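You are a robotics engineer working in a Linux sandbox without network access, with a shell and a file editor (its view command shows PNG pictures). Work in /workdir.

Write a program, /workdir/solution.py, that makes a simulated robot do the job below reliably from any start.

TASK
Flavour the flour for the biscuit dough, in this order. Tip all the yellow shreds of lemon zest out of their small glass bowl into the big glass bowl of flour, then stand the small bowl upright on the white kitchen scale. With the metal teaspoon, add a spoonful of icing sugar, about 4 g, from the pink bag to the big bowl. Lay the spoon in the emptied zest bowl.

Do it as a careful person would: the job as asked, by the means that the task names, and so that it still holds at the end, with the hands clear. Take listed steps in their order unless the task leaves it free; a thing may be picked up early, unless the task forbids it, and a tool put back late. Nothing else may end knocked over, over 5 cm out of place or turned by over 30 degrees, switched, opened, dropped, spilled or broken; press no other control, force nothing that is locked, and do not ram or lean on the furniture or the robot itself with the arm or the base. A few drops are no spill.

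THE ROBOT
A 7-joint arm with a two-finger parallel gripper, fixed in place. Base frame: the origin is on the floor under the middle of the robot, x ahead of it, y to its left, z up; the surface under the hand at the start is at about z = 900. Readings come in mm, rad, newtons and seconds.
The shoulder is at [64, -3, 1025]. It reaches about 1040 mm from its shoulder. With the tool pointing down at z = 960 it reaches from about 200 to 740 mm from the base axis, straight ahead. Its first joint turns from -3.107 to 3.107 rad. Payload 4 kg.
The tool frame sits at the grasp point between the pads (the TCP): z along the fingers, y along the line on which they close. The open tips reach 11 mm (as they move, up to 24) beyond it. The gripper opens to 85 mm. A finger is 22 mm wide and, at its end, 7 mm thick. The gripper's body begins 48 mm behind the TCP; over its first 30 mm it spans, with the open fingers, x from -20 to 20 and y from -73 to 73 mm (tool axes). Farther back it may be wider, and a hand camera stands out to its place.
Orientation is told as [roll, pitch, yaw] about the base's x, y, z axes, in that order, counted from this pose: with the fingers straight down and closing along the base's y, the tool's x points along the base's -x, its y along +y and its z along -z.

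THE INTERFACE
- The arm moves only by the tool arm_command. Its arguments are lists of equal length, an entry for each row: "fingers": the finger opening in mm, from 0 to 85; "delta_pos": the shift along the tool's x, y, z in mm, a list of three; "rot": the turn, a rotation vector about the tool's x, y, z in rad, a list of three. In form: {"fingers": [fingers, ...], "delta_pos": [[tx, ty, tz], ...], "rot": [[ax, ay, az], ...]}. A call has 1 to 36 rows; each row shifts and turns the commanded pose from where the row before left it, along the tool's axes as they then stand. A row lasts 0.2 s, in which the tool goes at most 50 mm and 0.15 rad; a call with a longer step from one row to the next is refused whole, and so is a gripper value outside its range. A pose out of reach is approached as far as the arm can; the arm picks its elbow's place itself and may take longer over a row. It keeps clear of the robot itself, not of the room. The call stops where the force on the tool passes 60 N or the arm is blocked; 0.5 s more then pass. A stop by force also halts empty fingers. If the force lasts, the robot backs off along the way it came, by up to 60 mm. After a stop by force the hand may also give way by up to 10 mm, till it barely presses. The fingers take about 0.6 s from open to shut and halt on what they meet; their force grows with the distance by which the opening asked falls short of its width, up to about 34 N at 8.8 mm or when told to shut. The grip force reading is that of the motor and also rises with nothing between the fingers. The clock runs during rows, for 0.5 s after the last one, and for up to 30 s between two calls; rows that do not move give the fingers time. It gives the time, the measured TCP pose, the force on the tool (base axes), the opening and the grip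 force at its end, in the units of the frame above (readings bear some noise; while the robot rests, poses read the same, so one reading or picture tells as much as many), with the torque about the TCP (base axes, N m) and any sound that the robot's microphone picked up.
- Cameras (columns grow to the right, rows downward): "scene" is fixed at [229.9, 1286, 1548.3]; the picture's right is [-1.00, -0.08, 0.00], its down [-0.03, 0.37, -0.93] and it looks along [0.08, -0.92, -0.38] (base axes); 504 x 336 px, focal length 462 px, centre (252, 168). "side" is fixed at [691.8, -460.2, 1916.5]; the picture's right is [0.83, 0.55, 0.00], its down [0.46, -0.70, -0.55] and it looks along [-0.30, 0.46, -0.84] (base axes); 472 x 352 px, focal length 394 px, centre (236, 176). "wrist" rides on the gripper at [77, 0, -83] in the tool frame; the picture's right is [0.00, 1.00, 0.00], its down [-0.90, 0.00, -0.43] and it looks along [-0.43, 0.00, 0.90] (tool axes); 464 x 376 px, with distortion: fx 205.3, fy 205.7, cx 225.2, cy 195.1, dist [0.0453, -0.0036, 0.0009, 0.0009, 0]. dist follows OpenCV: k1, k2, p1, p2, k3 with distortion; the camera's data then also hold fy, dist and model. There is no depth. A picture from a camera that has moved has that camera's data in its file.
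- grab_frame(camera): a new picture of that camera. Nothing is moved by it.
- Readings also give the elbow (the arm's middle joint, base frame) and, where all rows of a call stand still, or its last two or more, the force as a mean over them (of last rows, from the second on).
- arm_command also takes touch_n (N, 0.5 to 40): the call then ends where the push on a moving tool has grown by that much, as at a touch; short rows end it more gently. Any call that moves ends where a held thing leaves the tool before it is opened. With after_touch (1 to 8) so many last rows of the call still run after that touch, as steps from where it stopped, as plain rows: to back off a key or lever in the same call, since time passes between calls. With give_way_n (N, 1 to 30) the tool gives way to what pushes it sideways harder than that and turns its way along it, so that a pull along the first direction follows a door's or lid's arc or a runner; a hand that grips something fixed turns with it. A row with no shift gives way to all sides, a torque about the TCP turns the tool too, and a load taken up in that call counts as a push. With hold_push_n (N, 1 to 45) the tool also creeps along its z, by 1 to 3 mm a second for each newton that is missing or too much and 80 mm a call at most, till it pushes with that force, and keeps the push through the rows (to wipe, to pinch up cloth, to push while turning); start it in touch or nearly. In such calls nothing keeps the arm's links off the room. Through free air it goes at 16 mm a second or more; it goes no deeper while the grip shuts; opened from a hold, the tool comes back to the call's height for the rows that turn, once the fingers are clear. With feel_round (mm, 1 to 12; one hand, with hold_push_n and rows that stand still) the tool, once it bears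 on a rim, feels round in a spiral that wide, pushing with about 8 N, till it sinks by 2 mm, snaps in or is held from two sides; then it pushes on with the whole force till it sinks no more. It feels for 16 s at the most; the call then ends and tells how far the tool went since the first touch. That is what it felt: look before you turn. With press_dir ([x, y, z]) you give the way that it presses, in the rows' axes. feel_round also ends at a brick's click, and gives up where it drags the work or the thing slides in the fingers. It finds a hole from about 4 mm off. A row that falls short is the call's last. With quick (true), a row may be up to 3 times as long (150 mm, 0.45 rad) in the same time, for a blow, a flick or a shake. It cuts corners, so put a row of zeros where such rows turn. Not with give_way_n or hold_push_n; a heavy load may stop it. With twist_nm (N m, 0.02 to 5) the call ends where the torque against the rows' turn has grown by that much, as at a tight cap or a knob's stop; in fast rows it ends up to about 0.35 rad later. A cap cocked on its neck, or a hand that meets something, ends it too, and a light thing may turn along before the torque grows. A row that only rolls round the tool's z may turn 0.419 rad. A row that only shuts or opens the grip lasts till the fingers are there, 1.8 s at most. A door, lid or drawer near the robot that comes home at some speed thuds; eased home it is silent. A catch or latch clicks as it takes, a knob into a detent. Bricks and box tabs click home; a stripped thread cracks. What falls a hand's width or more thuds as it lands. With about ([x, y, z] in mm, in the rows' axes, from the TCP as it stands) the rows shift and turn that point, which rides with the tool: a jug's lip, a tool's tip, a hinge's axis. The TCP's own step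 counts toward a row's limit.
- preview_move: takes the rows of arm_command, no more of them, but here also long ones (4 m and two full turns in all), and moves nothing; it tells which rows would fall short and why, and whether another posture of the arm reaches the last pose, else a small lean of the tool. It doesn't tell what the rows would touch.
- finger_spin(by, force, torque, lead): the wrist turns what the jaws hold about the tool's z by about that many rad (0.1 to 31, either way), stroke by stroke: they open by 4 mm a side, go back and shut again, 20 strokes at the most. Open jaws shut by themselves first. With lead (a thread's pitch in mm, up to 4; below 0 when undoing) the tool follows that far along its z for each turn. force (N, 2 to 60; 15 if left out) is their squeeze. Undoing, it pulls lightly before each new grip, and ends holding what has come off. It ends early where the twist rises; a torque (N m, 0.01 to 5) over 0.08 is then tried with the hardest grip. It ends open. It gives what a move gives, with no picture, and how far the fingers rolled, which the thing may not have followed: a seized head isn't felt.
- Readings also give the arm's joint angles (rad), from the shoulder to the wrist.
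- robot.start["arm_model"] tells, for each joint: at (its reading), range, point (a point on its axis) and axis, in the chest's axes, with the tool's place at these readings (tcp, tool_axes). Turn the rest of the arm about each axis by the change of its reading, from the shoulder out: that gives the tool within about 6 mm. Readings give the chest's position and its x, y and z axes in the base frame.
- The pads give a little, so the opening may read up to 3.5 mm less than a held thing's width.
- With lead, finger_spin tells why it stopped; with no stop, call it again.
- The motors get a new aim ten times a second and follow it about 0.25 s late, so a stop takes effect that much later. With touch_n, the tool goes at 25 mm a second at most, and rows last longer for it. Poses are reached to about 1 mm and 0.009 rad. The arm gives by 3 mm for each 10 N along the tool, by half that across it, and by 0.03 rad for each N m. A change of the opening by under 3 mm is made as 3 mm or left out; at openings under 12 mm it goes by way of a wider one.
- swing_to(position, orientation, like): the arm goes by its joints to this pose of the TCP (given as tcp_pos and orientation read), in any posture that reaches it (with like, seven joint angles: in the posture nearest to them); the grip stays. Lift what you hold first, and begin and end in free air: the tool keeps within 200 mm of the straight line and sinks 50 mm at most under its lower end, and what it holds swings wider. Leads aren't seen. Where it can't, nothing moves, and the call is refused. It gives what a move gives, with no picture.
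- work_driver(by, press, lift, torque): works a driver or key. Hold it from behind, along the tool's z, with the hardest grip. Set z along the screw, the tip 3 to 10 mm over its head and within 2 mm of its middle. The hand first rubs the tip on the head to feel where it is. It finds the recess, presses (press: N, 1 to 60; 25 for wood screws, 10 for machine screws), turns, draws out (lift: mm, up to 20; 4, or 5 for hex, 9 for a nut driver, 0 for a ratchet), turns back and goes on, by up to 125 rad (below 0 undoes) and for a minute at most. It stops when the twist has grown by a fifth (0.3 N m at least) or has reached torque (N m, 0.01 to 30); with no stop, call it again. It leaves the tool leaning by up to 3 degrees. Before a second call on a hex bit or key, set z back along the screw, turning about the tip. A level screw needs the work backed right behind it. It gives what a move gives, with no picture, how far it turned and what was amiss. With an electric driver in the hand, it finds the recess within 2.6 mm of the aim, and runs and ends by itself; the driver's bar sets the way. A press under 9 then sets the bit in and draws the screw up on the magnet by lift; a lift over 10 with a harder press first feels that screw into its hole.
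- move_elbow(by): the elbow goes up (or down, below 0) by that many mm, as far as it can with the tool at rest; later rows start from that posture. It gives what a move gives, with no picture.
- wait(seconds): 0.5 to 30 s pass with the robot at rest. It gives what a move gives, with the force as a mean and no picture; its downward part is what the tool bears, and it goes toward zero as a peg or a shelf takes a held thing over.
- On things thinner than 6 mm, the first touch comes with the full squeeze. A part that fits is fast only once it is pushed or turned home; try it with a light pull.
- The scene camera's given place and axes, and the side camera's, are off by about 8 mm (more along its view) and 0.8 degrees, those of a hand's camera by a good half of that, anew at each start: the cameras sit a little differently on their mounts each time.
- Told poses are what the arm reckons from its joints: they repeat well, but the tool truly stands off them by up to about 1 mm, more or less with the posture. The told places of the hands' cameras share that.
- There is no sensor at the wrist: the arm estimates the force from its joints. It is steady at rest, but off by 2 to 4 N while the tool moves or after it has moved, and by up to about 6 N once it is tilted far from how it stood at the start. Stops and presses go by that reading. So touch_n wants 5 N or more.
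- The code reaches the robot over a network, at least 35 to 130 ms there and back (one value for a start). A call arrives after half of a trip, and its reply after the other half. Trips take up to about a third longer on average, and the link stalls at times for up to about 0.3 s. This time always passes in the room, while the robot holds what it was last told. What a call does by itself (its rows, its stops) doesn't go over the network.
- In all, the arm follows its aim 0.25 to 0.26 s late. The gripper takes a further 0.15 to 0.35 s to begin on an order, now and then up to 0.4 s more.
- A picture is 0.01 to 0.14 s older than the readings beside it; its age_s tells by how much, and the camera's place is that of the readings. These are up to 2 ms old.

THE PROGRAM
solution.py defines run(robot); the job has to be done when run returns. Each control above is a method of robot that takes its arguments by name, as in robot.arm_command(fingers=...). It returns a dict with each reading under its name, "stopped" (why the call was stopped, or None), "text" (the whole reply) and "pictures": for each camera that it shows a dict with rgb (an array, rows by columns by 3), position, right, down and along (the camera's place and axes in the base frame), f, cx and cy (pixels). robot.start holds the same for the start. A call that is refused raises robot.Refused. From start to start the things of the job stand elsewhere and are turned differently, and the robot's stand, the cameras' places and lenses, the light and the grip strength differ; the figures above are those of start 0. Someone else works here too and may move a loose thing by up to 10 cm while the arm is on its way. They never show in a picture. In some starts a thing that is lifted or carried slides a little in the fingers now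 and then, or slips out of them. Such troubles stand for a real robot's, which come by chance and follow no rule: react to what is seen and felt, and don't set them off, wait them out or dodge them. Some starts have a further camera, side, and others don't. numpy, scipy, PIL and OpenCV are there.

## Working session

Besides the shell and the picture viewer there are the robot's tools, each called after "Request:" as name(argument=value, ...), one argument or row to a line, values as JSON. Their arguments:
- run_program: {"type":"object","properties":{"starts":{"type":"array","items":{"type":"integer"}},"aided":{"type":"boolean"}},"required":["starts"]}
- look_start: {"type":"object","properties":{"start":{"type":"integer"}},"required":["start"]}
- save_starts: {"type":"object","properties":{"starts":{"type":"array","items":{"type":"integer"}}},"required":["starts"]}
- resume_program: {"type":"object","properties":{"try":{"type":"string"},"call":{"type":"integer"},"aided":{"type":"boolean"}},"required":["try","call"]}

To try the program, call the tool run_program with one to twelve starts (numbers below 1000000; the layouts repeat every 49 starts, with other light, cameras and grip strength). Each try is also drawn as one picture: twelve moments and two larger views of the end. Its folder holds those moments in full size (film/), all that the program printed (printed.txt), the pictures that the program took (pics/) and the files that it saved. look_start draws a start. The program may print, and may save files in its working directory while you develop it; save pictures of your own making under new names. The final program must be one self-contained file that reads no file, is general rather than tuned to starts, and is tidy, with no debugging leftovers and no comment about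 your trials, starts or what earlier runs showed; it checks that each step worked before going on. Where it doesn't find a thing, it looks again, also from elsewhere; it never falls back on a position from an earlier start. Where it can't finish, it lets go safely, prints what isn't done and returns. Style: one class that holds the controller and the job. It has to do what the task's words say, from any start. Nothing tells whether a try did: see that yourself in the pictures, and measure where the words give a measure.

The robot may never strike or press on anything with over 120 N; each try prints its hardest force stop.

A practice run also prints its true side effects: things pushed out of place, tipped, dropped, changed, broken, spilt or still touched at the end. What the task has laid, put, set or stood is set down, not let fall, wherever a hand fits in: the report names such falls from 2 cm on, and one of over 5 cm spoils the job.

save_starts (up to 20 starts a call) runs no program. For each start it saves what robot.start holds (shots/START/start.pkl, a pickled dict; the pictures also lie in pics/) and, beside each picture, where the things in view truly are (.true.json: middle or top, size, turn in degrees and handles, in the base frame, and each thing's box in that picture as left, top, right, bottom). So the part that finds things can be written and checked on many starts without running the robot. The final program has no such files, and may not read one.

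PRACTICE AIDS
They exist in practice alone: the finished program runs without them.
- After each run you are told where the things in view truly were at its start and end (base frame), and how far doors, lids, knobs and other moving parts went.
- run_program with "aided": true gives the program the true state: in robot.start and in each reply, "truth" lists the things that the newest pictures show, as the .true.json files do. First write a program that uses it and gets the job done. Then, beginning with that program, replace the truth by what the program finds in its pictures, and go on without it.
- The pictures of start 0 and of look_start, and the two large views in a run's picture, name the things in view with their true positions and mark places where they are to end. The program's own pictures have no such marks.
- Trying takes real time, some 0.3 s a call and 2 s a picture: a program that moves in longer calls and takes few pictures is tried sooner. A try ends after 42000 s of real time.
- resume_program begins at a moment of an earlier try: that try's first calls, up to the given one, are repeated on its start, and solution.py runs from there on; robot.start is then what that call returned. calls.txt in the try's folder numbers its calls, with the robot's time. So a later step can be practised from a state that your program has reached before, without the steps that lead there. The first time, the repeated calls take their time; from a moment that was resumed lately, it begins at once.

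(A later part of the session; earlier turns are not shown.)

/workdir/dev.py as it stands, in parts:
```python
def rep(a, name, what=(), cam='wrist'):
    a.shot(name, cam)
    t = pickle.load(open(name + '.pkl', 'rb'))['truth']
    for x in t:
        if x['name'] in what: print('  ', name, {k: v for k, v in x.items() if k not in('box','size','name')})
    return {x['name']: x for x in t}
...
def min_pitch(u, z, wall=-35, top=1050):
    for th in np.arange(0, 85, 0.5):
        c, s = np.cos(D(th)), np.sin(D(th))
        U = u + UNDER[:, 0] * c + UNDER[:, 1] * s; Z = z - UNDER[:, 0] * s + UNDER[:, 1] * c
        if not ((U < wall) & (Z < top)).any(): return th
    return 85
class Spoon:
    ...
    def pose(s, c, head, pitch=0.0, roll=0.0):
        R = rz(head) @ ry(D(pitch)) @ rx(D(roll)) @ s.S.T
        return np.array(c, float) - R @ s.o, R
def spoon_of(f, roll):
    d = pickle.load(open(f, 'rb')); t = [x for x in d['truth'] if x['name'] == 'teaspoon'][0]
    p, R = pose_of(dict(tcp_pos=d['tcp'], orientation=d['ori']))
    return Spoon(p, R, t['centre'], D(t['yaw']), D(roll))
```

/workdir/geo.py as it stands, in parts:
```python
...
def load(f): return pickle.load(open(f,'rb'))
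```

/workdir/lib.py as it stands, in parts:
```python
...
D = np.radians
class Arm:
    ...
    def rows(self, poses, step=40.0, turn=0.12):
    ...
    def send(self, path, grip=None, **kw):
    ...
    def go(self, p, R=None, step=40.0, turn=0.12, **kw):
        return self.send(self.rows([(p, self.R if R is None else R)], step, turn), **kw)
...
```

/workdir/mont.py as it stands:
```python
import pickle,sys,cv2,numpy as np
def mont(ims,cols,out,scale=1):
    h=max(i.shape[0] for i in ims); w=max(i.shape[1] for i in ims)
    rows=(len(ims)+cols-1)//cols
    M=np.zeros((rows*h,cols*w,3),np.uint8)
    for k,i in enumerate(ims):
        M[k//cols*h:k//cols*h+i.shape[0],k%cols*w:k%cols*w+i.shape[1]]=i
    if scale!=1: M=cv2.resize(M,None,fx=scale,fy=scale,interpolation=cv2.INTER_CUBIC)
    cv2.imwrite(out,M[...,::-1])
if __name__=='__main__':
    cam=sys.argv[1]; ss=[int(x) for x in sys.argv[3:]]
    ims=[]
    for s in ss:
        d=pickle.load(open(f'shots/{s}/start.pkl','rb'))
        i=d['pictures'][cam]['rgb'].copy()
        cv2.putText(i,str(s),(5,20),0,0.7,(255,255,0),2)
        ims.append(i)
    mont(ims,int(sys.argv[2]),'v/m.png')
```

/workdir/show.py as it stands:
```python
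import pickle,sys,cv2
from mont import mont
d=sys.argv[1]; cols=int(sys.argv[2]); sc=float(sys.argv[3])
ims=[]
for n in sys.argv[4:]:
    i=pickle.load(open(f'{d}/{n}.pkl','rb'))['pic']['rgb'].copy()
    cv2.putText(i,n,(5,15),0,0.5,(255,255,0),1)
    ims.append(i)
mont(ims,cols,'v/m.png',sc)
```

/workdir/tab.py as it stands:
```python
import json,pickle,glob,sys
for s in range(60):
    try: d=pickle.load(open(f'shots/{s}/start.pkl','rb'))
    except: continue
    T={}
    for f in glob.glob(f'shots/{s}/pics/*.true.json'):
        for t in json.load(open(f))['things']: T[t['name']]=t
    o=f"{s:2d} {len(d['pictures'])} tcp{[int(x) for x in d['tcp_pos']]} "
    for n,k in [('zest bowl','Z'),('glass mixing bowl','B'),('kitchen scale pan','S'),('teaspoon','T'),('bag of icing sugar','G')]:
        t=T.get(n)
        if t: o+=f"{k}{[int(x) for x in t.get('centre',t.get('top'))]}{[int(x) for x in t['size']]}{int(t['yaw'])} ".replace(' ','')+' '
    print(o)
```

View /workdir/v/m.png

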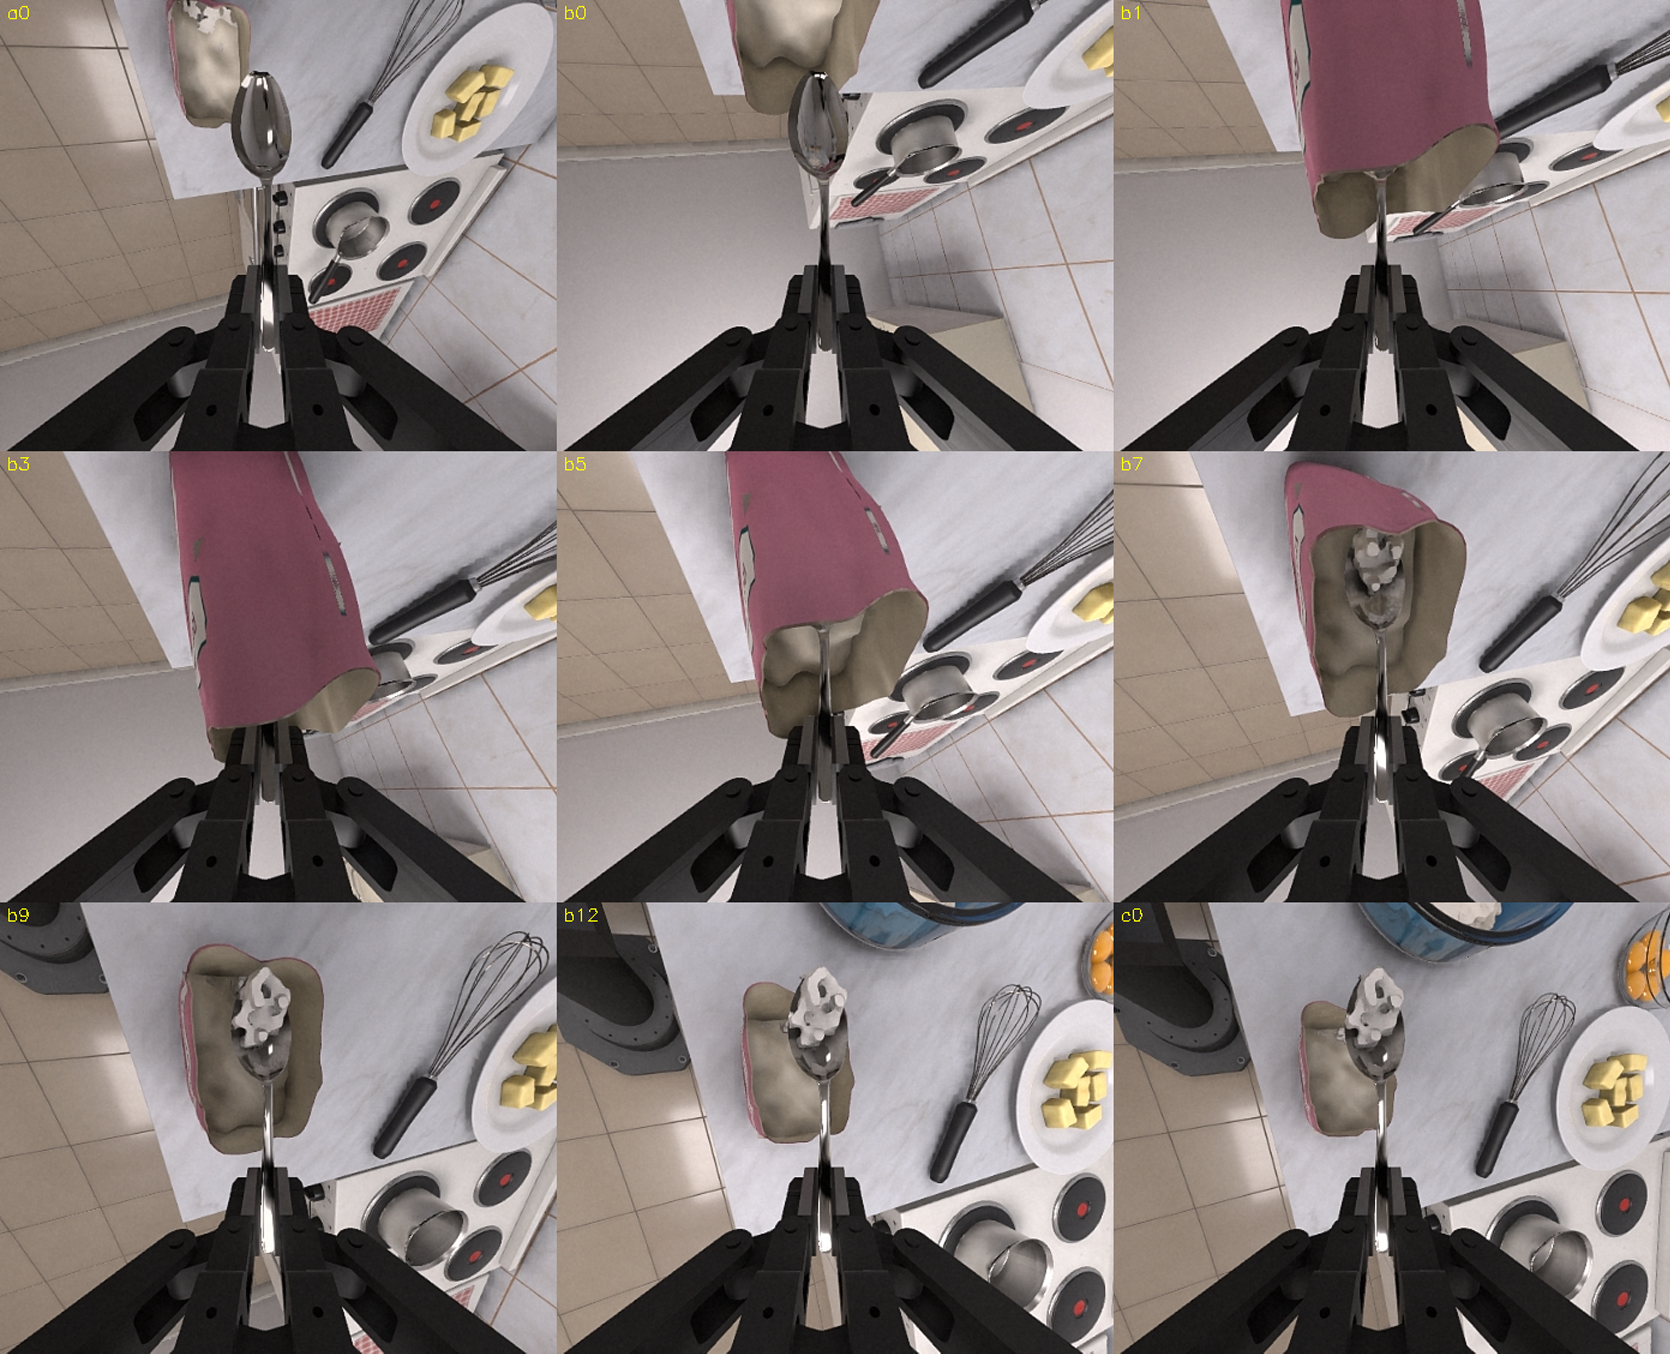

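```bash
cd /workdir && python3 -c "
import pickle
d=pickle.load(open('runs/014_start0/e.pkl','rb'))
for t in d['truth']: print({k:v for k,v in t.items() if k!='box'})
d=pickle.load(open('runs/013_start0/a0.pkl','rb'))
for t in d['truth']: print({k:v for k,v in t.items() if k!='box'})
"; tail -30 runs/013_start0/calls.txt | cut -c1-200; python3 tab.py | head -60
```

```text
{'name': 'zest bowl', 'centre': [644.0, 102.0, 951.0], 'size': [150.0, 150.0, 65.0], 'yaw': -77.0, 'tilt': 0, 'foot_top_z': [918.0, 983.0]}
{'name': 'glass mixing bowl', 'centre': [480.0, -130.0, 959.0], 'size': [261.0, 261.0, 118.0], 'yaw': -90.0, 'tilt': 0, 'foot_top_z': [900.0, 1018.0]}
{'name': 'kitchen scale pan', 'top': [653.0, 106.0, 918.0], 'size': [146.0, 140.0], 'yaw': -87.0}
{'name': 'teaspoon', 'centre': [635.0, 101.0, 1072.0], 'size': [140.0, 29.0, 14.0], 'yaw': 139.0, 'tilt': 21, 'foot_top_z': [1040.0, 1105.0], 'handles': [[649.0, 89.0, 1079.0]]}
{'name': 'bag of icing sugar', 'centre': [327.0, -351.0, 969.0], 'size': [91.0, 64.0, 138.0], 'yaw': -96.0, 'tilt': 0, 'foot_top_z': [900.0, 1038.0]}
{'name': 'kitchen scale', 'centre': [635.0, 105.0, 909.0], 'size': [170.0, 220.0, 18.0], 'yaw': -87.0, 'tilt': 0, 'foot_top_z': [900.0, 918.0]}
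{'name': 'kitchen scale tare button', 'centre': [552.0, 45.0, 919.0], 'handles': [[552.0, 45.0, 921.0]], 'moves': 'slides', 'axis': [0.0, 0.0, -1.0], 'now': -0.0, 'shut_open': [0.0, 2.0]}
{'name': 'filling bowl', 'centre': [850.0, 50.0, 927.0], 'size': [112.0, 109.0, 53.0], 'yaw': -90.0, 'tilt': 0, 'foot_top_z': [900.0, 953.0]}
{'name': 'icing bowl', 'centre': [855.0, 195.0, 927.0], 'size': [112.0, 109.0, 53.0], 'yaw': -90.0, 'tilt': 0, 'foot_top_z': [900.0, 953.0]}
{'name': 'pastry brush', 'centre': [650.0, 310.0, 906.0], 'size': [206.0, 36.0, 11.0], 'yaw': -2.0, 'tilt': 0, 'foot_top_z': [900.0, 911.0], 'handles': [[611.0, 311.0, 905.0]]}
{'name': 'open bag of flour', 'centre': [1025.0, 50.0, 994.0], 'size': [121.0, 81.0, 188.0], 'yaw': -96.0, 'tilt': 0, 'foot_top_z': [900.0, 1088.0]}
{'name': 'round biscuit', 'centre': [840.0, 366.0, 909.0], 'size': [47.0, 47.0, 5.0], 'yaw': -90.0, 'tilt': 0, 'foot_top_z': [906.0, 911.0]}
{'name': 'ring biscuit', 'centre': [798.0, 390.0, 909.0], 'size': [47.0, 47.0, 5.0], 'yaw': -5.0, 'tilt': 0, 'foot_top_z': [906.0, 911.0]}
{'name': 'lid', 'centre': [1030.0, 185.0, 1145.0], 'size': [32.0, 32.0, 22.0], 'yaw': -80.0, 'tilt': 0, 'foot_top_z': [1134.0, 1156.0]}
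{'name': 'amaretto bottle', 'centre': [1030.0, 185.0, 1026.0], 'size': [72.0, 72.0, 253.0], 'yaw': -80.0, 'tilt': 0, 'foot_top_z': [900.0, 1153.0]}
{'name': 'biscuit dough', 'centre': [600.0, 450.0, 912.0], 'corners': [[642.0, 475.0, 912.0], [586.0, 497.0, 912.0], [555.0, 427.0, 911.0], [622.0, 403.0, 911.0]], 'top_z': 926.0}
{'name': 'zest bowl', 'centre': [644.0, 102.0, 951.0], 'size': [150.0, 150.0, 65.0], 'yaw': -77.0, 'tilt': 0, 'foot_top_z': [918.0, 983.0]}
{'name': 'glass mixing bowl', 'centre': [480.0, -130.0, 959.0], 'size': [261.0, 261.0, 118.0], 'yaw': -90.0, 'tilt': 0, 'foot_top_z': [900.0, 1018.0]}
{'name': 'kitchen scale pan', 'top': [653.0, 106.0, 918.0], 'size': [146.0, 140.0], 'yaw': -87.0}
{'name': 'teaspoon', 'centre': [322.0, -393.0, 1200.0], 'size': [140.0, 29.0, 14.0], 'yaw': 83.0, 'tilt': 31, 'foot_top_z': [1158.0, 1242.0], 'handles': [[320.0, -410.0, 1210.0]]}
{'name': 'bag of icing sugar', 'centre': [327.0, -351.0, 969.0], 'size': [91.0, 64.0, 138.0], 'yaw': -96.0, 'tilt': 0, 'foot_top_z': [900.0, 1038.0]}
{'name': 'whisk', 'centre': [589.0, -403.0, 922.0], 'size': [273.0, 65.0, 61.0], 'yaw': 62.0, 'tilt': 5, 'foot_top_z': [881.0, 963.0]}
71 90.8 s grab_frame
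72 92.2 s arm_command
73 92.2 s grab_frame
74 93.5 s arm_command
75 95.0 s arm_command
76 102.8 s swing_to
77 110.3 s swing_to
78 110.4 s grab_frame
79 112.3 s arm_command
80 112.4 s grab_frame
81 115.9 s arm_command
82 116.0 s grab_frame
83 117.8 s arm_command
84 119.1 s arm_command
85 119.2 s grab_frame
86 120.1 s arm_command
87 121.3 s arm_command
88 121.3 s grab_frame
89 122.5 s arm_command
90 123.8 s arm_command
91 123.9 s grab_frame
92 125.4 s arm_command
93 126.8 s arm_command
94 126.8 s grab_frame
95 128.2 s arm_command
96 129.5 s arm_command
97 130.7 s arm_command
98 130.7 s grab_frame
99 131.8 s arm_command
100 131.9 s grab_frame
 0 3 tcp[375, -14, 1265] Z[390,130,933][150,150,65]-90 B[480,-130,959][261,261,118]-90 S[653,106,918][146,140]-87 T[278,414,907][140,29,14]-70 G[327,-351,969][91,64,138]-96 
 1 3 tcp[372, 48, 1265] Z[440,130,933][150,150,65]-90 B[530,-130,959][261,261,118]-90 S[703,106,918][146,140]-87 T[434,360,907][140,29,14]-109 G[455,-329,969][91,64,138]-28 
 2 3 tcp[334, -170, 1265] Z[453,198,933][150,150,65]4 B[409,-48,959][261,261,118]-89 S[703,156,918][146,140]-87 T[381,382,907][140,29,14]54 G[405,-289,969][91,64,138]-94 
 3 3 tcp[373, -40, 1265] Z[361,156,933][150,150,65]-58 B[363,-105,959][261,261,118]-177 S[653,106,918][146,140]-87 T[380,417,907][140,29,14]-110 G[336,-311,969][91,64,138]-80 
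 4 3 tcp[332, 176, 1265] Z[490,130,933][150,150,65]-90 B[580,-130,959][261,261,118]-90 S[753,106,918][146,140]-87 T[457,255,907][140,29,14]-165 G[500,-352,969][91,64,138]-44 
 5 3 tcp[375, -24, 1265] Z[364,97,933][150,150,65]-85 B[530,-130,959][261,261,118]-90 S[703,106,918][146,140]-87 T[468,357,907][140,29,14]119 G[396,-325,969][91,64,138]-82 
 6 3 tcp[266, -266, 1265] Z[394,86,933][150,150,65]-133 B[530,-180,959][261,261,118]-90 S[703,56,918][146,140]-87 T[418,377,907][140,29,14]-53 G[382,-398,969][91,64,138]-150 
 7 3 tcp[359, 113, 1265] Z[488,226,933][150,150,65]-39 B[580,-130,959][261,261,118]-90 S[753,106,918][146,140]-87 T[487,472,907][140,29,14]-118 G[404,-352,969][91,64,138]146 
 8 3 tcp[305, 219, 1265] Z[433,209,933][150,150,65]-142 B[580,-180,959][261,261,118]-90 S[753,56,918][146,140]-87 T[459,410,907][140,29,14]-109 G[483,-374,969][91,64,138]83 
 9 3 tcp[315, 202, 1265] Z[335,331,933][150,150,65]5 B[480,-130,959][261,261,118]-90 S[653,106,918][146,140]-87 T[308,505,907][140,29,14]-139 G[287,-325,969][91,64,138]-71 
10 3 tcp[368, -75, 1265] Z[405,106,933][150,150,65]87 B[480,-130,959][261,261,118]-90 S[653,106,918][146,140]-87 T[454,457,907][140,29,14]-7 G[309,-350,969][91,64,138]-50 
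11 3 tcp[359, -113, 1265] Z[393,128,933][150,150,65]-134 B[530,-180,959][261,261,118]-90 S[703,56,918][146,140]-87 T[430,313,907][140,29,14]134 G[420,-388,969][91,64,138]156 
12 3 tcp[369, -71, 1265] Z[440,80,933][150,150,65]-90 B[530,-180,959][261,261,118]-90 S[703,56,918][146,140]-87 T[401,391,907][140,29,14]86 G[470,-410,969][91,64,138]-90 
13 3 tcp[295, 232, 1265] Z[399,180,933][150,150,65]-137 B[480,-130,959][261,261,118]-90 S[653,106,918][146,140]-87 T[456,368,907][140,29,14]116 G[404,-341,969][91,64,138]-130 
14 3 tcp[321, -195, 1266] Z[389,57,933][150,150,65]80 B[530,-180,959][261,261,118]-90 S[703,56,918][146,140]-87 T[528,263,907][140,29,14]125 G[399,-408,969][91,64,138]150 
15 3 tcp[349, -140, 1265] Z[346,145,933][150,150,65]-99 B[480,-130,959][261,261,118]-90 S[653,106,918][146,140]-87 T[392,320,907][140,29,14]-138 G[429,-320,969][91,64,138]166 
16 3 tcp[346, -148, 1265] Z[424,156,933][150,150,65]95 B[580,-80,959][261,261,118]-90 S[753,156,918][146,140]-87 T[452,398,907][140,29,14]90 G[434,-285,969][91,64,138]32 
17 3 tcp[277, -253, 1265] Z[468,92,933][150,150,65]-91 B[530,-130,959][261,261,118]-90 S[703,106,918][146,140]-87 T[411,299,907][140,29,14]58 G[414,-354,969][91,64,138]82 
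18 3 tcp[372, -56, 1265] Z[380,154,933][150,150,65]-64 B[530,-130,959][261,261,118]-90 S[703,106,918][146,140]-87 T[424,330,907][140,29,14]47 G[400,-340,969][91,64,138]142 
19 3 tcp[365, 89, 1265] Z[333,157,933][150,150,65]178 B[480,-80,959][261,261,118]-90 S[653,156,918][146,140]-87 T[451,461,907][140,29,14]122 G[308,-286,969][91,64,138]4 
20 3 tcp[375, 16, 1265] Z[440,130,933][150,150,65]-90 B[530,-130,959][261,261,118]-90 S[703,106,918][146,140]-87 T[472,529,907][140,29,14]-171 G[440,-342,969][91,64,138]17 
21 3 tcp[270, 261, 1265] Z[389,229,933][150,150,65]55 B[530,-80,959][261,261,118]-90 S[703,156,918][146,140]-87 T[444,491,907][140,29,14]-170 G[355,-282,969][91,64,138]155 
22 3 tcp[345, 148, 1265] Z[421,269,933][150,150,65]102 B[530,-80,959][261,261,118]-90 S[703,156,918][146,140]-87 T[421,422,907][140,29,14]-160 G[388,-275,969][91,64,138]-172 
23 3 tcp[355, -123, 1265] Z[440,130,933][150,150,65]-90 B[530,-130,959][261,261,118]-90 S[703,106,918][146,140]-87 T[382,497,907][140,29,14]-150 G[390,-340,969][91,64,138]-165 
24 3 tcp[339, -163, 1264] Z[449,164,933][150,150,65]-16 B[530,-80,959][261,261,118]-90 S[703,156,918][146,140]-87 T[316,236,907][140,29,14]85 G[483,-288,969][91,64,138]-105 
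25 3 tcp[329, -181, 1265] Z[373,103,933][150,150,65]-174 B[480,-130,959][261,261,118]-90 S[653,106,918][146,140]-87 T[401,497,907][140,29,14]-108 G[389,-359,969][91,64,138]-109 
26 3 tcp[359, -111, 1265] Z[322,157,933][150,150,65]-92 B[480,-130,959][261,261,118]-90 S[653,106,918][146,140]-87 T[384,365,907][140,29,14]-101 G[416,-335,969][91,64,138]118 
27 3 tcp[304, 220, 1265] Z[417,158,933][150,150,65]84 B[580,-80,959][261,261,118]-90 S[753,156,918][146,140]-87 T[406,331,907][140,29,14]-30 G[438,-292,969][91,64,138]105 
28 3 tcp[306, 218, 1265] Z[330,105,933][150,150,65]3 B[480,-130,959][261,261,118]-90 S[653,106,918][146,140]-87 T[388,428,907][140,29,14]20 G[403,-337,969][91,64,138]-172 
29 3 tcp[337, -168, 1265] Z[440,130,933][150,150,65]-90 B[530,-130,959][261,261,118]-90 S[703,106,918][146,140]-87 T[445,382,907][140,29,14]-134 G[478,-339,969][91,64,138]122 
30 3 tcp[315, 205, 1265] Z[382,298,933][150,150,65]-81 B[530,-80,959][261,261,118]-90 S[703,156,918][146,140]-87 T[383,524,907][140,29,14]68 G[406,-297,969][91,64,138]89 
31 3 tcp[372, 51, 1265] Z[447,216,933][150,150,65]-84 B[530,-130,959][261,261,118]-90 S[703,106,918][146,140]-87 T[410,410,907][140,29,14]74 G[377,-355,969][91,64,138]159 
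32 3 tcp[358, 114, 1265] Z[476,48,933][150,150,65]-179 B[580,-180,959][261,261,118]-90 S[753,56,918][146,140]-87 T[481,404,907][140,29,14]-79 G[506,-390,969][91,64,138]72 
33 3 tcp[363, 97, 1265] Z[359,135,933][150,150,65]-179 B[530,-130,959][261,261,118]-90 S[703,106,918][146,140]-87 T[519,332,907][140,29,14]-125 G[453,-315,969][91,64,138]-169 
34 3 tcp[365, 85, 1265] Z[345,195,933][150,150,65]-107 B[480,-130,959][261,261,118]-90 S[653,106,918][146,140]-87 T[380,411,907][140,29,14]40 G[321,-317,969][91,64,138]7 
35 3 tcp[309, 212, 1266] Z[402,113,933][150,150,65]2 B[480,-130,959][261,261,118]-90 S[653,106,918][146,140]-87 T[383,407,907][140,29,14]-154 G[327,-329,969][91,64,138]158 
36 3 tcp[372, -52, 1265] Z[454,63,933][150,150,65]-167 B[580,-180,959][261,261,118]-90 S[753,56,918][146,140]-87 T[410,327,907][140,29,14]104 G[384,-393,969][91,64,138]-113 
37 3 tcp[347, -144, 1265] Z[390,80,933][150,150,65]-90 B[480,-180,959][261,261,118]-90 S[653,56,918][146,140]-87 T[347,369,907][140,29,14]94 G[293,-279,969][91,64,138]85 
38 3 tcp[372, 56, 1265] Z[361,95,933][150,150,65]91 B[480,-130,959][261,261,118]-90 S[653,106,918][146,140]-87 T[388,427,907][140,29,14]-160 G[283,-178,969][91,64,138]109 
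39 3 tcp[376, -19, 1265] Z[390,80,933][150,150,65]-90 B[480,-180,959][261,261,118]-90 S[653,56,918][146,140]-87 T[482,349,907][140,29,14]-75 G[335,-379,969][91,64,138]-95 
40 3 tcp[339, -161, 1265] Z[383,160,933][150,150,65]147 B[480,-130,959][261,261,118]-90 S[653,106,918][146,140]-87 T[316,456,907][140,29,14]-80 G[321,-336,969][91,64,138]-139 
41 3 tcp[319, -199, 1265] Z[440,130,933][150,150,65]-90 B[530,-130,959][261,261,118]-90 S[703,106,918][146,140]-87 T[466,431,907][140,29,14]119 G[345,-313,969][91,64,138]-2 
42 3 tcp[373, 49, 1265] Z[441,219,933][150,150,65]-72 B[530,-130,959][261,261,118]-90 S[703,106,918][146,140]-87 T[385,409,907][140,29,14]19 G[442,-345,969][91,64,138]-101 
43 3 tcp[317, 201, 1266] Z[440,80,933][150,150,65]-90 B[530,-180,959][261,261,118]-90 S[703,56,918][146,140]-87 T[416,434,907][140,29,14]42 G[481,-366,969][91,64,138]-166 
44 3 tcp[367, 82, 1265] Z[411,108,933][150,150,65]-92 B[530,-130,959][261,261,118]-90 S[703,106,918][146,140]-87 T[385,477,907][140,29,14]-171 G[347,-345,969][91,64,138]-150 
45 3 tcp[338, -163, 1265] Z[373,188,933][150,150,65]167 B[419,-94,959][261,261,118]2 S[703,106,918][146,140]-87 T[441,457,907][140,29,14]-128 G[352,-328,969][91,64,138]44 
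46 3 tcp[281, 250, 1264] Z[411,96,933][150,150,65]-173 B[480,-130,959][261,261,118]-90 S[653,106,918][146,140]-87 T[297,443,907][140,29,14]-84 G[401,-337,969][91,64,138]-162 
47 3 tcp[244, 286, 1265] Z[397,164,933][150,150,65]81 B[480,-80,959][261,261,118]-90 S[653,156,918][146,140]-87 T[306,412,907][140,29,14]-127 G[344,-295,969][91,64,138]-46 
48 3 tcp[335, 171, 1265] Z[440,180,933][150,150,65]-90 B[530,-80,959][261,261,118]-90 S[703,156,918][146,140]-87 T[518,379,907][140,29,14]-125 G[397,-290,969][91,64,138]31 
49 3 tcp[365, -91, 1265] Z[390,130,933][150,150,65]-90 B[480,-130,959][261,261,118]-90 S[653,106,918][146,140]-87 T[278,414,907][140,29,14]-70 G[327,-351,969][91,64,138]-96 
50 3 tcp[362, 101, 1264] Z[440,130,933][150,150,65]-90 B[530,-130,959][261,261,118]-90 S[703,106,918][146,140]-87 T[434,360,907][140,29,14]-109 G[455,-329,969][91,64,138]-28 
51 3 tcp[313, -207, 1265] Z[453,198,933][150,150,65]4 B[409,-48,959][261,261,118]-89 S[703,156,918][146,140]-87 T[381,382,907][140,29,14]54 G[405,-289,969][91,64,138]-94 
52 3 tcp[360, -108, 1266] Z[361,156,933][150,150,65]-58 B[363,-105,959][261,261,118]-177 S[653,106,918][146,140]-87 T[380,417,907][140,29,14]-110 G[336,-311,969][91,64,138]-80 
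53 3 tcp[279, -251, 1265] Z[490,130,933][150,150,65]-90 B[580,-130,959][261,261,118]-90 S[753,106,918][146,140]-87 T[457,255,907][140,29,14]-165 G[500,-352,969][91,64,138]-44 
54 3 tcp[319, -198, 1264] Z[364,97,933][150,150,65]-85 B[530,-130,959][261,261,118]-90 S[703,106,918][146,140]-87 T[468,357,907][140,29,14]119 G[396,-325,969][91,64,138]-82 
55 3 tcp[292, -237, 1265] Z[394,86,933][150,150,65]-133 B[530,-180,959][261,261,118]-90 S[703,56,918][146,140]-87 T[418,377,907][140,29,14]-53 G[382,-398,969][91,64,138]-150 
56 3 tcp[371, -55, 1265] Z[488,226,933][150,150,65]-39 B[580,-130,959][261,261,118]-90 S[753,106,918][146,140]-87 T[487,472,907][140,29,14]-118 G[404,-352,969][91,64,138]147 
57 3 tcp[359, 109, 1265] Z[433,209,933][150,150,65]-142 B[580,-180,959][261,261,118]-90 S[753,56,918][146,140]-87 T[459,410,907][140,29,14]-109 G[483,-374,969][91,64,138]83 
58 3 tcp[346, 147, 1265] Z[335,331,933][150,150,65]5 B[480,-130,959][261,261,118]-90 S[653,106,918][146,140]-87 T[308,505,907][140,29,14]-139 G[287,-325,969][91,64,138]-71 
59 3 tcp[361, -101, 1265] Z[405,106,933][150,150,65]87 B[480,-130,959][261,261,118]-90 S[653,106,918][146,140]-87 T[454,457,907][140,29,14]-7 G[309,-350,969][91,64,138]-50 
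```

```bash
cd /workdir && cat > p7.py <<'EOF'
def run(robot):
    a = Arm(robot); a.grip = 0
    sp = spoon_of('/workdir/runs/012_start0/sp_lift.pkl', 19)
    G = np.array([327, -351, 0.]); h = D(84); U = np.array([np.cos(h), np.sin(h), 0])
    def at(u, z, th): return sp.pose(G + U * u + [0, 0, z], h, th)
    def mp(u, z): return (u, z, min_pitch(u, z, WALL, TOP))
    pts = PTS(mp)
    print(pts)
    path = [at(*x) for x in pts]
    a.go(*path[0], step=30, turn=0.1)
    a.send(a.rows(path[1:], 5, 0.04))
    a.go(*at(14, 1090, 0), step=10)
    rep(a, 'c0', ['teaspoon', 'bag of icing sugar'])
    a.go(*at(14, 1150, 35), step=10)
    rep(a, 'c1', ['teaspoon', 'bag of icing sugar'])
    a.go(*at(14, 1090, 0), step=10)
EOF
cat > var.py <<'EOF'
WALL, TOP = -39, 1044
def PTS(mp): return [(0, 1085, 68), (-5, 1010, 72), (0, 975, 70), mp(22, 972)] + [mp(u, z) for u, z in [(22, 980), (21, 990), (20, 1000), (18, 1010), (17, 1020), (16, 1030), (15, 1040), (14, 1050), (14, 1060)]]
EOF
cat lib.py kin.py dev.py var.py p7.py > solution.py
```

```text
(no output)
```

Request:
resume_program(
  try="013_start0",
  call=77,
  aided=true,
)

```text
start 0: the program ran to its end; ended at 132 s after 8 calls; force stops 0; side effects: spilled 7 ml or g; teaspoon is still touched; something was spilt; picture: runs/015_start0/film.png
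truly, at the start (base frame, mm): zest bowl middle [390.0, 130.0, 933.0], turned -90.0 degrees; glass mixing bowl middle [480.0, -130.0, 959.0], turned -90.0 degrees; kitchen scale pan top [653.0, 106.0, 918.0], turned -87.0 degrees; teaspoon middle [278.0, 414.0, 907.0], turned -70.0 degrees; bag of icing sugar middle [327.0, -351.0, 969.0], turned -96.0 degrees; kitchen scale tare button middle [552.0, 45.0, 919.0], slid to -0.0 (shut 0.0, open 2.0)
truly, at the end (base frame, mm): zest bowl middle [644.0, 102.0, 951.0], turned -77.0 degrees; glass mixing bowl middle [480.0, -130.0, 959.0], turned -90.0 degrees; kitchen scale pan top [653.0, 106.0, 918.0], turned -87.0 degrees; teaspoon middle [323.0, -382.0, 1086.0], turned 84.0 degrees; bag of icing sugar middle [327.0, -351.0, 969.0], turned -96.0 degrees; whisk middle [589.0, -403.0, 922.0], turned 62.0 degrees; cooker front left knob middle [480.0, -648.0, 807.0], turned to 180.0 degrees (shut 180.0, open 0.0); top baking unit drawer middle [484.0, -238.0, 771.0], slid to 0.0 (shut 0.0, open 475.0)
truly, parts that move: kitchen scale tare button slides from 0 (shut) to 2 (open) mm: -0 at the start, -0 to -0 on the way, -0 at the end; top baking unit drawer slides from 0 (shut) to 475 (open) mm: 0 at the start, 0 to 0 on the way, 0 at the end; cooker front left knob turns from 180 (shut) to 0 (open) degrees: 180 at the start, 180 to 180 on the way, 180 at the end
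[(0, 1085, 68), (-5, 1010, 72), (0, 975, 70), (22, 972, np.float64(56.5)), (22, 980, np.float64(53.0)), (21, 990, np.float64(48.5)), (20, 1000, np.float64(43.0)), (18, 1010, np.float64(36.0)), (17, 1020, np.float64(27.5)), (16, 1030, np.float64(18.0)), (15, 1040, np.float64(10.0)), (14, 1050, np.float64(3.5)), (14, 1060, np.float64(0.0))]
move t=112.3 [ 317.9 -366.8 1165. ] err [-0.2  0.6  0.2] 0.007 F [-1.9, 1.4, 0.2] T [0.13, 0.01, 0.44] w 8.0 g 34.1 None q [-1.53 -0.24 -0.69  2.04  0.52  0.48  2.09]
move t=120.0 [ 317.  -378.5 1065.1] err [0.2 0.9 0.1] 0.007 F [-1.3, 1.0, -0.5] T [-0.05, -0.11, 0.08] w 8.0 g 34.2 None q [-1.83  0.04 -0.9   1.94  0.12  0.61  2.46]
move t=125.0 [ 313.3 -414.8 1074.2] err [0.4 1.5 0.3] 0.008 F [0.6, -0.3, -0.3] T [-0.04, 0.12, 0.1] w 8.0 g 33.6 None q [-1.7   0.61 -0.82  1.2   0.    1.5   2.45]
move t=126.1 [ 313.1 -415.3 1103.7] err [ 0.2  1.  -0.2] 0.008 F [0.7, -0.3, -1.4] T [0.14, 0.21, 0.16] w 8.0 g 34.1 None q [-1.69  0.59 -0.82  1.11 -0.    1.59  2.43]
   c0 {'centre': [323.0, -382.0, 1086.0], 'yaw': 84.0, 'tilt': 1, 'foot_top_z': [1078.0, 1094.0], 'handles': [[321.0, -402.0, 1086.0]]}
   c0 {'centre': [327.0, -351.0, 969.0], 'yaw': -96.0, 'tilt': 0, 'foot_top_z': [900.0, 1038.0]}
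move t=128.9 [ 314.9 -393.1 1207.1] err [-0.4  0.8 -0.4] 0.008 F [-1.2, 1.9, -1.4] T [-0.32, -0.25, -0.02] w 8.0 g 33.7 None q [-1.81  0.1  -0.86  1.38  0.03  1.24  2.54]
   c1 {'centre': [323.0, -377.0, 1173.0], 'yaw': 84.0, 'tilt': 35, 'foot_top_z': [1127.0, 1220.0], 'handles': [[322.0, -393.0, 1184.0]]}
   c1 {'centre': [327.0, -351.0, 969.0], 'yaw': -96.0, 'tilt': 0, 'foot_top_z': [900.0, 1038.0]}
move t=131.7 [ 313.1 -415.1 1103.4] err [ 0.2  1.2 -0.5] 0.006 F [1.3, -0.1, 0.2] T [0.08, 0.1, 0.13] w 8.0 g 33.6 None q [-1.7   0.6  -0.83  1.12  0.    1.58  2.42]
```

```bash
cd /workdir && python3 show.py runs/015_start0 2 1.8 c0 c1
```

```text
(no output)
```

View /workdir/v/m.png

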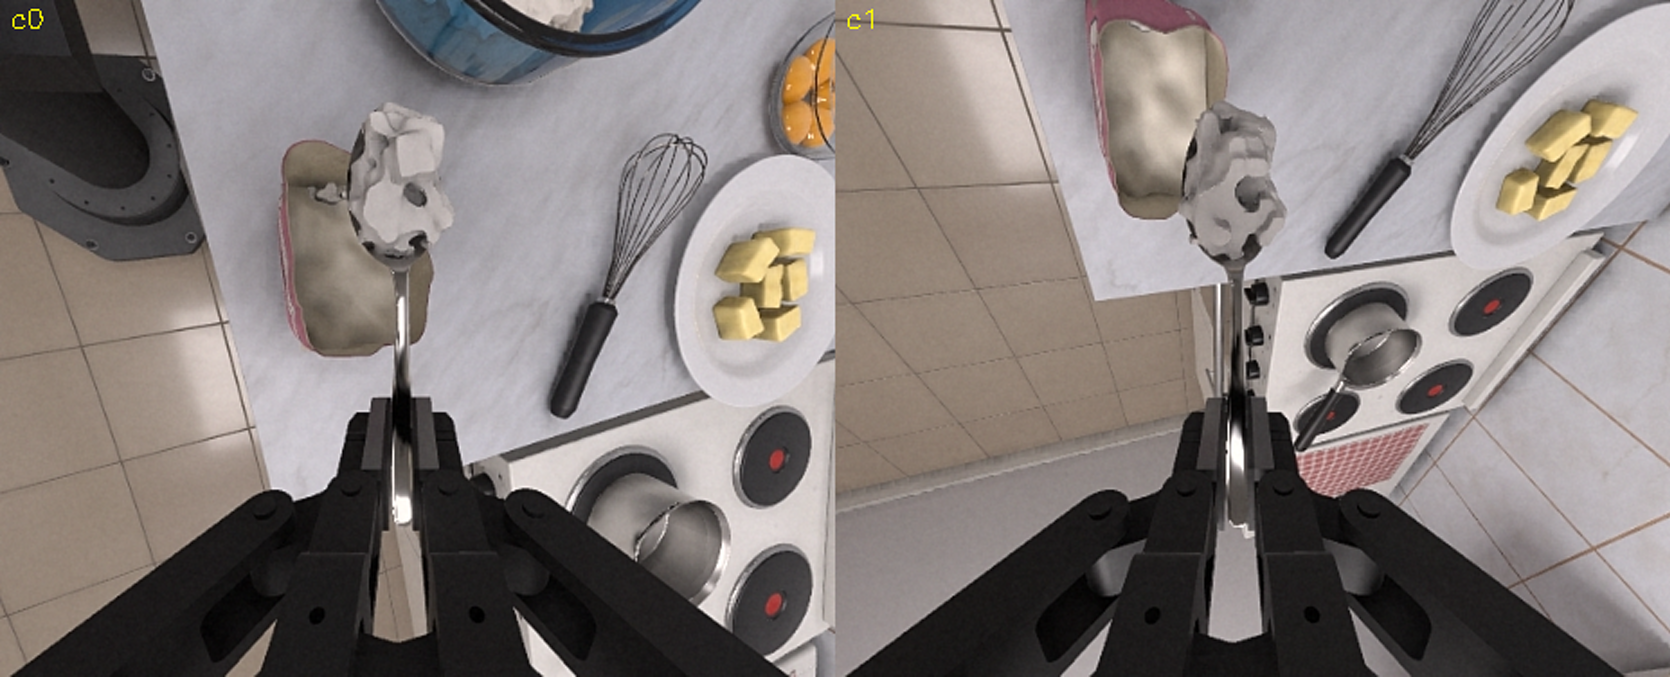

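```bash
cd /workdir && cat runs/014_start0/calls.txt | head -64 | tr '\n' ';'; echo; tail -5 runs/014_start0/calls.txt; ls runs/015_start0/pics | head; python3 - <<'EOF'
import pickle, numpy as np
d=pickle.load(open('shots/0/start.pkl','rb'))
for k,v in d['arm_model'].items(): print(k, v)
for s in (1,2,6,21,47):
    d=pickle.load(open(f'shots/{s}/start.pkl','rb')); print(d['joint angles'], d['chest position'], d['chest axes'], d['orientation'], d['arm_model']['point'][1])
EOF
cat > p8.py <<'EOF'
def run(robot):
    a = Arm(robot); a.grip = 0
    sp = spoon_of('/workdir/runs/012_start0/sp_lift.pkl', 19)
    Z = np.array([644, 102, 0.]); h = D(140); U = np.array([np.cos(h), np.sin(h), 0])
    a.go(*sp.pose(Z + U * 18 + [0, 0, 1000], h, 22), step=15, turn=0.08)
    rep(a, 'l0', ['teaspoon'])
    for z in (960, 950, 945, 940, 936):
        a.go(*sp.pose(Z + U * 18 + [0, 0, z], h, 22), step=4, touch_n=5)
        rep(a, 'l%d' % z, ['teaspoon', 'zest bowl'])
    a.go(a.p, grip=22); a.go(a.p)
    rep(a, 'open', ['teaspoon', 'zest bowl'])
    a.go(a.p + [0, 0, 90], step=10)
    rep(a, 'up', ['teaspoon', 'zest bowl'])
EOF
cat lib.py kin.py dev.py p8.py > solution.py
```

```text
1 3.4 s arm_command;2 4.9 s arm_command;3 4.9 s grab_frame;4 7.9 s arm_command;5 7.9 s grab_frame;6 9.1 s arm_command;7 9.8 s arm_command;8 9.9 s grab_frame;9 11.0 s arm_command;10 12.6 s wait;11 12.6 s grab_frame;12 12.7 s grab_frame;13 14.4 s arm_command;14 17.8 s arm_command;15 19.9 s arm_command;16 21.5 s wait;17 21.5 s grab_frame;18 21.6 s grab_frame;19 23.3 s arm_command;20 24.9 s wait;21 24.9 s grab_frame;22 25.0 s grab_frame;23 26.3 s arm_command;24 27.9 s wait;25 27.9 s grab_frame;26 28.0 s grab_frame;27 29.2 s arm_command;28 30.8 s wait;29 30.9 s grab_frame;30 31.0 s grab_frame;31 32.2 s arm_command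;32 33.7 s wait;33 33.8 s grab_frame;34 33.8 s grab_frame;35 35.0 s arm_command;36 36.5 s wait;37 36.5 s grab_frame;38 36.6 s grab_frame;39 42.6 s arm_command;40 45.9 s arm_command;41 47.5 s arm_command;42 47.5 s grab_frame;43 48.8 s arm_command;44 48.8 s grab_frame;45 50.0 s arm_command;46 50.7 s arm_command;47 52.8 s arm_command;48 52.8 s grab_frame;49 56.3 s arm_command;50 56.4 s grab_frame;51 57.7 s arm_command;52 58.7 s swing_to;53 60.9 s swing_to;54 63.1 s swing_to;55 68.6 s swing_to;56 75.1 s swing_to;57 77.3 s swing_to;58 78.1 s swing_to;59 78.9 s swing_to;60 80.8 s arm_command;61 81.9 s arm_command;62 83.0 s arm_command;63 85.4 s arm_command;64 85.5 s grab_frame;
112 148.4 s arm_command
113 148.4 s grab_frame
114 151.8 s arm_command
115 151.8 s grab_frame
116 151.9 s grab_frame
107_wrist.json
107_wrist.png
110_wrist.json
110_wrist.png
at [0.92904, 0.09023, 1.14755, 1.09746, -0.09146, 2.00503, -2.96322]
range [[-3.05433, 3.05433], [-2.19911, 2.19911], [-3.05433, 3.05433], [0.03491, 2.53073], [-3.05433, 3.05433], [-2.04204, 2.04204], [-3.05433, 3.05433]]
point [[60.0, 0.0, -128.4], [64.3, -3.2, 0.0], [80.8, 8.2, 209.5], [93.5, 29.5, 418.5], [280.9, 2.1, 505.8], [375.5, -14.8, 550.4], [375.6, -14.5, 382.9]]
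axis [[0.0, 0.0, 1.0], [-0.801, 0.5986, 0.0], [-0.0539, -0.0722, -0.9959], [0.2146, 0.9732, -0.0822], [-0.8926, 0.1612, -0.4211], [0.1775, 0.9841, 0.0006], [-0.0006, -0.0005, 1.0]]
slides [False, False, False, False, False, False, False]
tcp [375.7, -14.4, 240.9]
tool_axes [[-1.0, 0.0001, -0.0006], [0.0001, 1.0, 0.0005], [0.0006, 0.0005, -1.0]]
[2.145, -0.305, 1.466, 1.1, 0.344, 2.051, 2.621] [0.1, -0.3, 1025.0] [[1.0, -0.0002, 0.0], [0.0002, 1.0, 0.0], [0.0, 0.0, 1.0]] [0.0, 0.0, -0.002] [64.5, 2.9, 0.0]
[-0.183, 0.087, 0.447, 1.063, -0.042, 2.004, -2.532] [-0.1, -0.1, 1024.9] [[1.0, 0.0, 0.0], [0.0, 1.0, 0.0], [0.0, 0.0, 1.0]] [0.002, 0.002, -0.002] [59.0, -5.3, 0.0]
[-0.635, 0.119, 0.351, 1.023, -0.045, 2.007, -2.176] [-0.1, -0.1, 1024.6] [[1.0, -0.0002, 0.0], [0.0002, 1.0, 0.0], [0.0, 0.0, 1.0]] [0.0, 0.0, -0.002] [56.8, -4.3, 0.0]
[0.935, 0.119, 0.059, 1.016, -0.009, 2.005, 2.262] [0.1, -0.1, 1024.9] [[1.0, 0.0, 0.0], [0.0, 1.0, 0.0], [0.0, 0.0, 1.0]] [0.002, 0.0, 0.002] [64.3, -3.2, 0.0]
[1.026, 0.131, 0.038, 1.002, -0.005, 2.007, 2.152] [-0.1, -0.0, 1024.8] [[1.0, 0.0, 0.0], [0.0, 1.0, 0.0], [0.0, 0.0, 1.0]] [0.0, 0.0, 0.0] [64.6, -2.8, 0.0]
```

Request:
resume_program(
  try="014_start0",
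  call=116,
  aided=true,
)

```text
start 0: the program ran to its end; ended at 166 s after 17 calls; force stops 0; side effects: none; picture: runs/016_start0/film.png
truly, at the start (base frame, mm): zest bowl middle [390.0, 130.0, 933.0], turned -90.0 degrees; glass mixing bowl middle [480.0, -130.0, 959.0], turned -90.0 degrees; kitchen scale pan top [653.0, 106.0, 918.0], turned -87.0 degrees; teaspoon middle [278.0, 414.0, 907.0], turned -70.0 degrees; bag of icing sugar middle [327.0, -351.0, 969.0], turned -96.0 degrees; kitchen scale tare button middle [552.0, 45.0, 919.0], slid to -0.0 (shut 0.0, open 2.0)
truly, at the end (base frame, mm): zest bowl middle [646.0, 100.0, 951.0], turned -81.0 degrees; glass mixing bowl middle [480.0, -130.0, 959.0], turned -90.0 degrees; kitchen scale pan top [653.0, 106.0, 918.0], turned -87.0 degrees; teaspoon middle [656.0, 82.0, 960.0], turned 151.0 degrees; bag of icing sugar middle [327.0, -351.0, 969.0], turned -96.0 degrees; kitchen scale middle [635.0, 105.0, 909.0], turned -87.0 degrees; kitchen scale tare button middle [552.0, 45.0, 919.0], slid to -0.0 (shut 0.0, open 2.0); filling bowl middle [850.0, 50.0, 927.0], turned -90.0 degrees; icing bowl middle [855.0, 195.0, 927.0], turned -90.0 degrees; pastry brush middle [650.0, 310.0, 906.0], turned -2.0 degrees; open bag of flour middle [1025.0, 50.0, 994.0], turned -96.0 degrees; lid middle [1030.0, 185.0, 1145.0], turned -80.0 degrees; amaretto bottle middle [1030.0, 185.0, 1026.0], turned -80.0 degrees; round biscuit middle [840.0, 366.0, 909.0], turned -90.0 degrees; ring biscuit middle [798.0, 390.0, 909.0], turned -5.0 degrees; yolk bowl middle [862.0, -252.0, 933.0], turned -20.0 degrees
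truly, parts that move: kitchen scale tare button slides from 0 (shut) to 2 (open) mm: -0 at the start, -0 to -0 on the way, -0 at the end; cooker front left knob turns from 180 (shut) to 0 (open) degrees: 180 at the start, 180 to 180 on the way, 180 at the end; top baking unit drawer slides from 0 (shut) to 475 (open) mm: 0 at the start, 0 to 0 on the way, 0 at the end
, 0.264, 0.988, 2.257] | elbow: [300.1, -85.1, 1360.0] | joints allow a turn about the tool's z of: [6.109, -1.222] | chest position: [0.1, 0.1, 1024.8] | chest axes: [[1.0, 0.0, 0.0], [0.0, 1.0, 0.0], [0.0, 0.0, 1.0]] | stopped in row 2: the force on the tool changed by as much as was asked; the commanded pose now lies on the row's line, as far along as the tool got
   l940 {'centre': [648.0, 99.0, 955.0], 'yaw': -78.0, 'tilt': 8, 'foot_top_z': [908.0, 1002.0]}
   l940 {'centre': [662.0, 82.0, 964.0], 'yaw': 148.0, 'tilt': 80, 'foot_top_z': [924.0, 1003.0], 'handles': [[677.0, 73.0, 970.0]]}
move t=160.9 [678.2  62.8 991.4] err [-0.5 -0.7 12.4] 0.006 F [1.1, -0.1, 2.6] T [-0.03, 0.27, 0.25] w 2.8 g 28.4 stopped in row 3: the force on the tool changed by as much as was asked; the commanded pose now lies on the row's line, as far along as the tool got q [-0.31  0.66 -0.61  1.28  0.26  0.99  2.26]
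   !! : [-0.314, 0.658, -0.611, 1.279, 0.264, 0.988, 2.257] | elbow: [300.1, -85.1, 1360.0] | joints allow a turn about the tool's z of: [6.109, -1.222] | chest position: [0.1, 0.1, 1024.8] | chest axes: [[1.0, 0.0, 0.0], [0.0, 1.0, 0.0], [0.0, 0.0, 1.0]] | stopped in row 3: the force on the tool changed by as much as was asked; the commanded pose now lies on the row's line, as far along as the tool got
   l936 {'centre': [648.0, 99.0, 955.0], 'yaw': -78.0, 'tilt': 8, 'foot_top_z': [908.0, 1002.0]}
   l936 {'centre': [662.0, 82.0, 964.0], 'yaw': 148.0, 'tilt': 80, 'foot_top_z': [924.0, 1003.0], 'handles': [[677.0, 72.0, 970.0]]}
move t=162.1 [678.   62.8 990.4] err [-0.7 -0.7 -1. ] 0.006 F [1.5, 0.8, 0.7] T [-0.01, 0.39, 0.12] w 22.0 g 0.0 None q [-0.31  0.66 -0.61  1.28  0.26  0.99  2.26]
move t=162.9 [678.1  62.8 990.4] err [-0.6 -0.7 -1. ] 0.006 F [1.2, 0.9, 0.4] T [-0.02, 0.39, 0.1] w 22.0 g 0.1 None q [-0.31  0.66 -0.61  1.28  0.26  0.99  2.26]
   open {'centre': [646.0, 100.0, 951.0], 'yaw': -81.0, 'tilt': 0, 'foot_top_z': [918.0, 983.0]}
   open {'centre': [656.0, 82.0, 960.0], 'yaw': 151.0, 'tilt': 33, 'foot_top_z': [915.0, 1004.0], 'handles': [[671.0, 74.0, 970.0]]}
move t=165.5 [ 679.    62.6 1081.5] err [ 0.3 -0.9  0.1] 0.004 F [-0.9, 0.5, -1.0] T [-0.16, -0.06, -0.07] w 22.0 g 0.2 None q [-0.29  0.61 -0.63  1.05  0.24  1.25  2.27]
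   up {'centre': [646.0, 100.0, 951.0], 'yaw': -81.0, 'tilt': 0, 'foot_top_z': [918.0, 983.0]}
   up {'centre': [656.0, 82.0, 960.0], 'yaw': 151.0, 'tilt': 33, 'foot_top_z': [915.0, 1004.0], 'handles': [[671.0, 74.0, 970.0]]}
```

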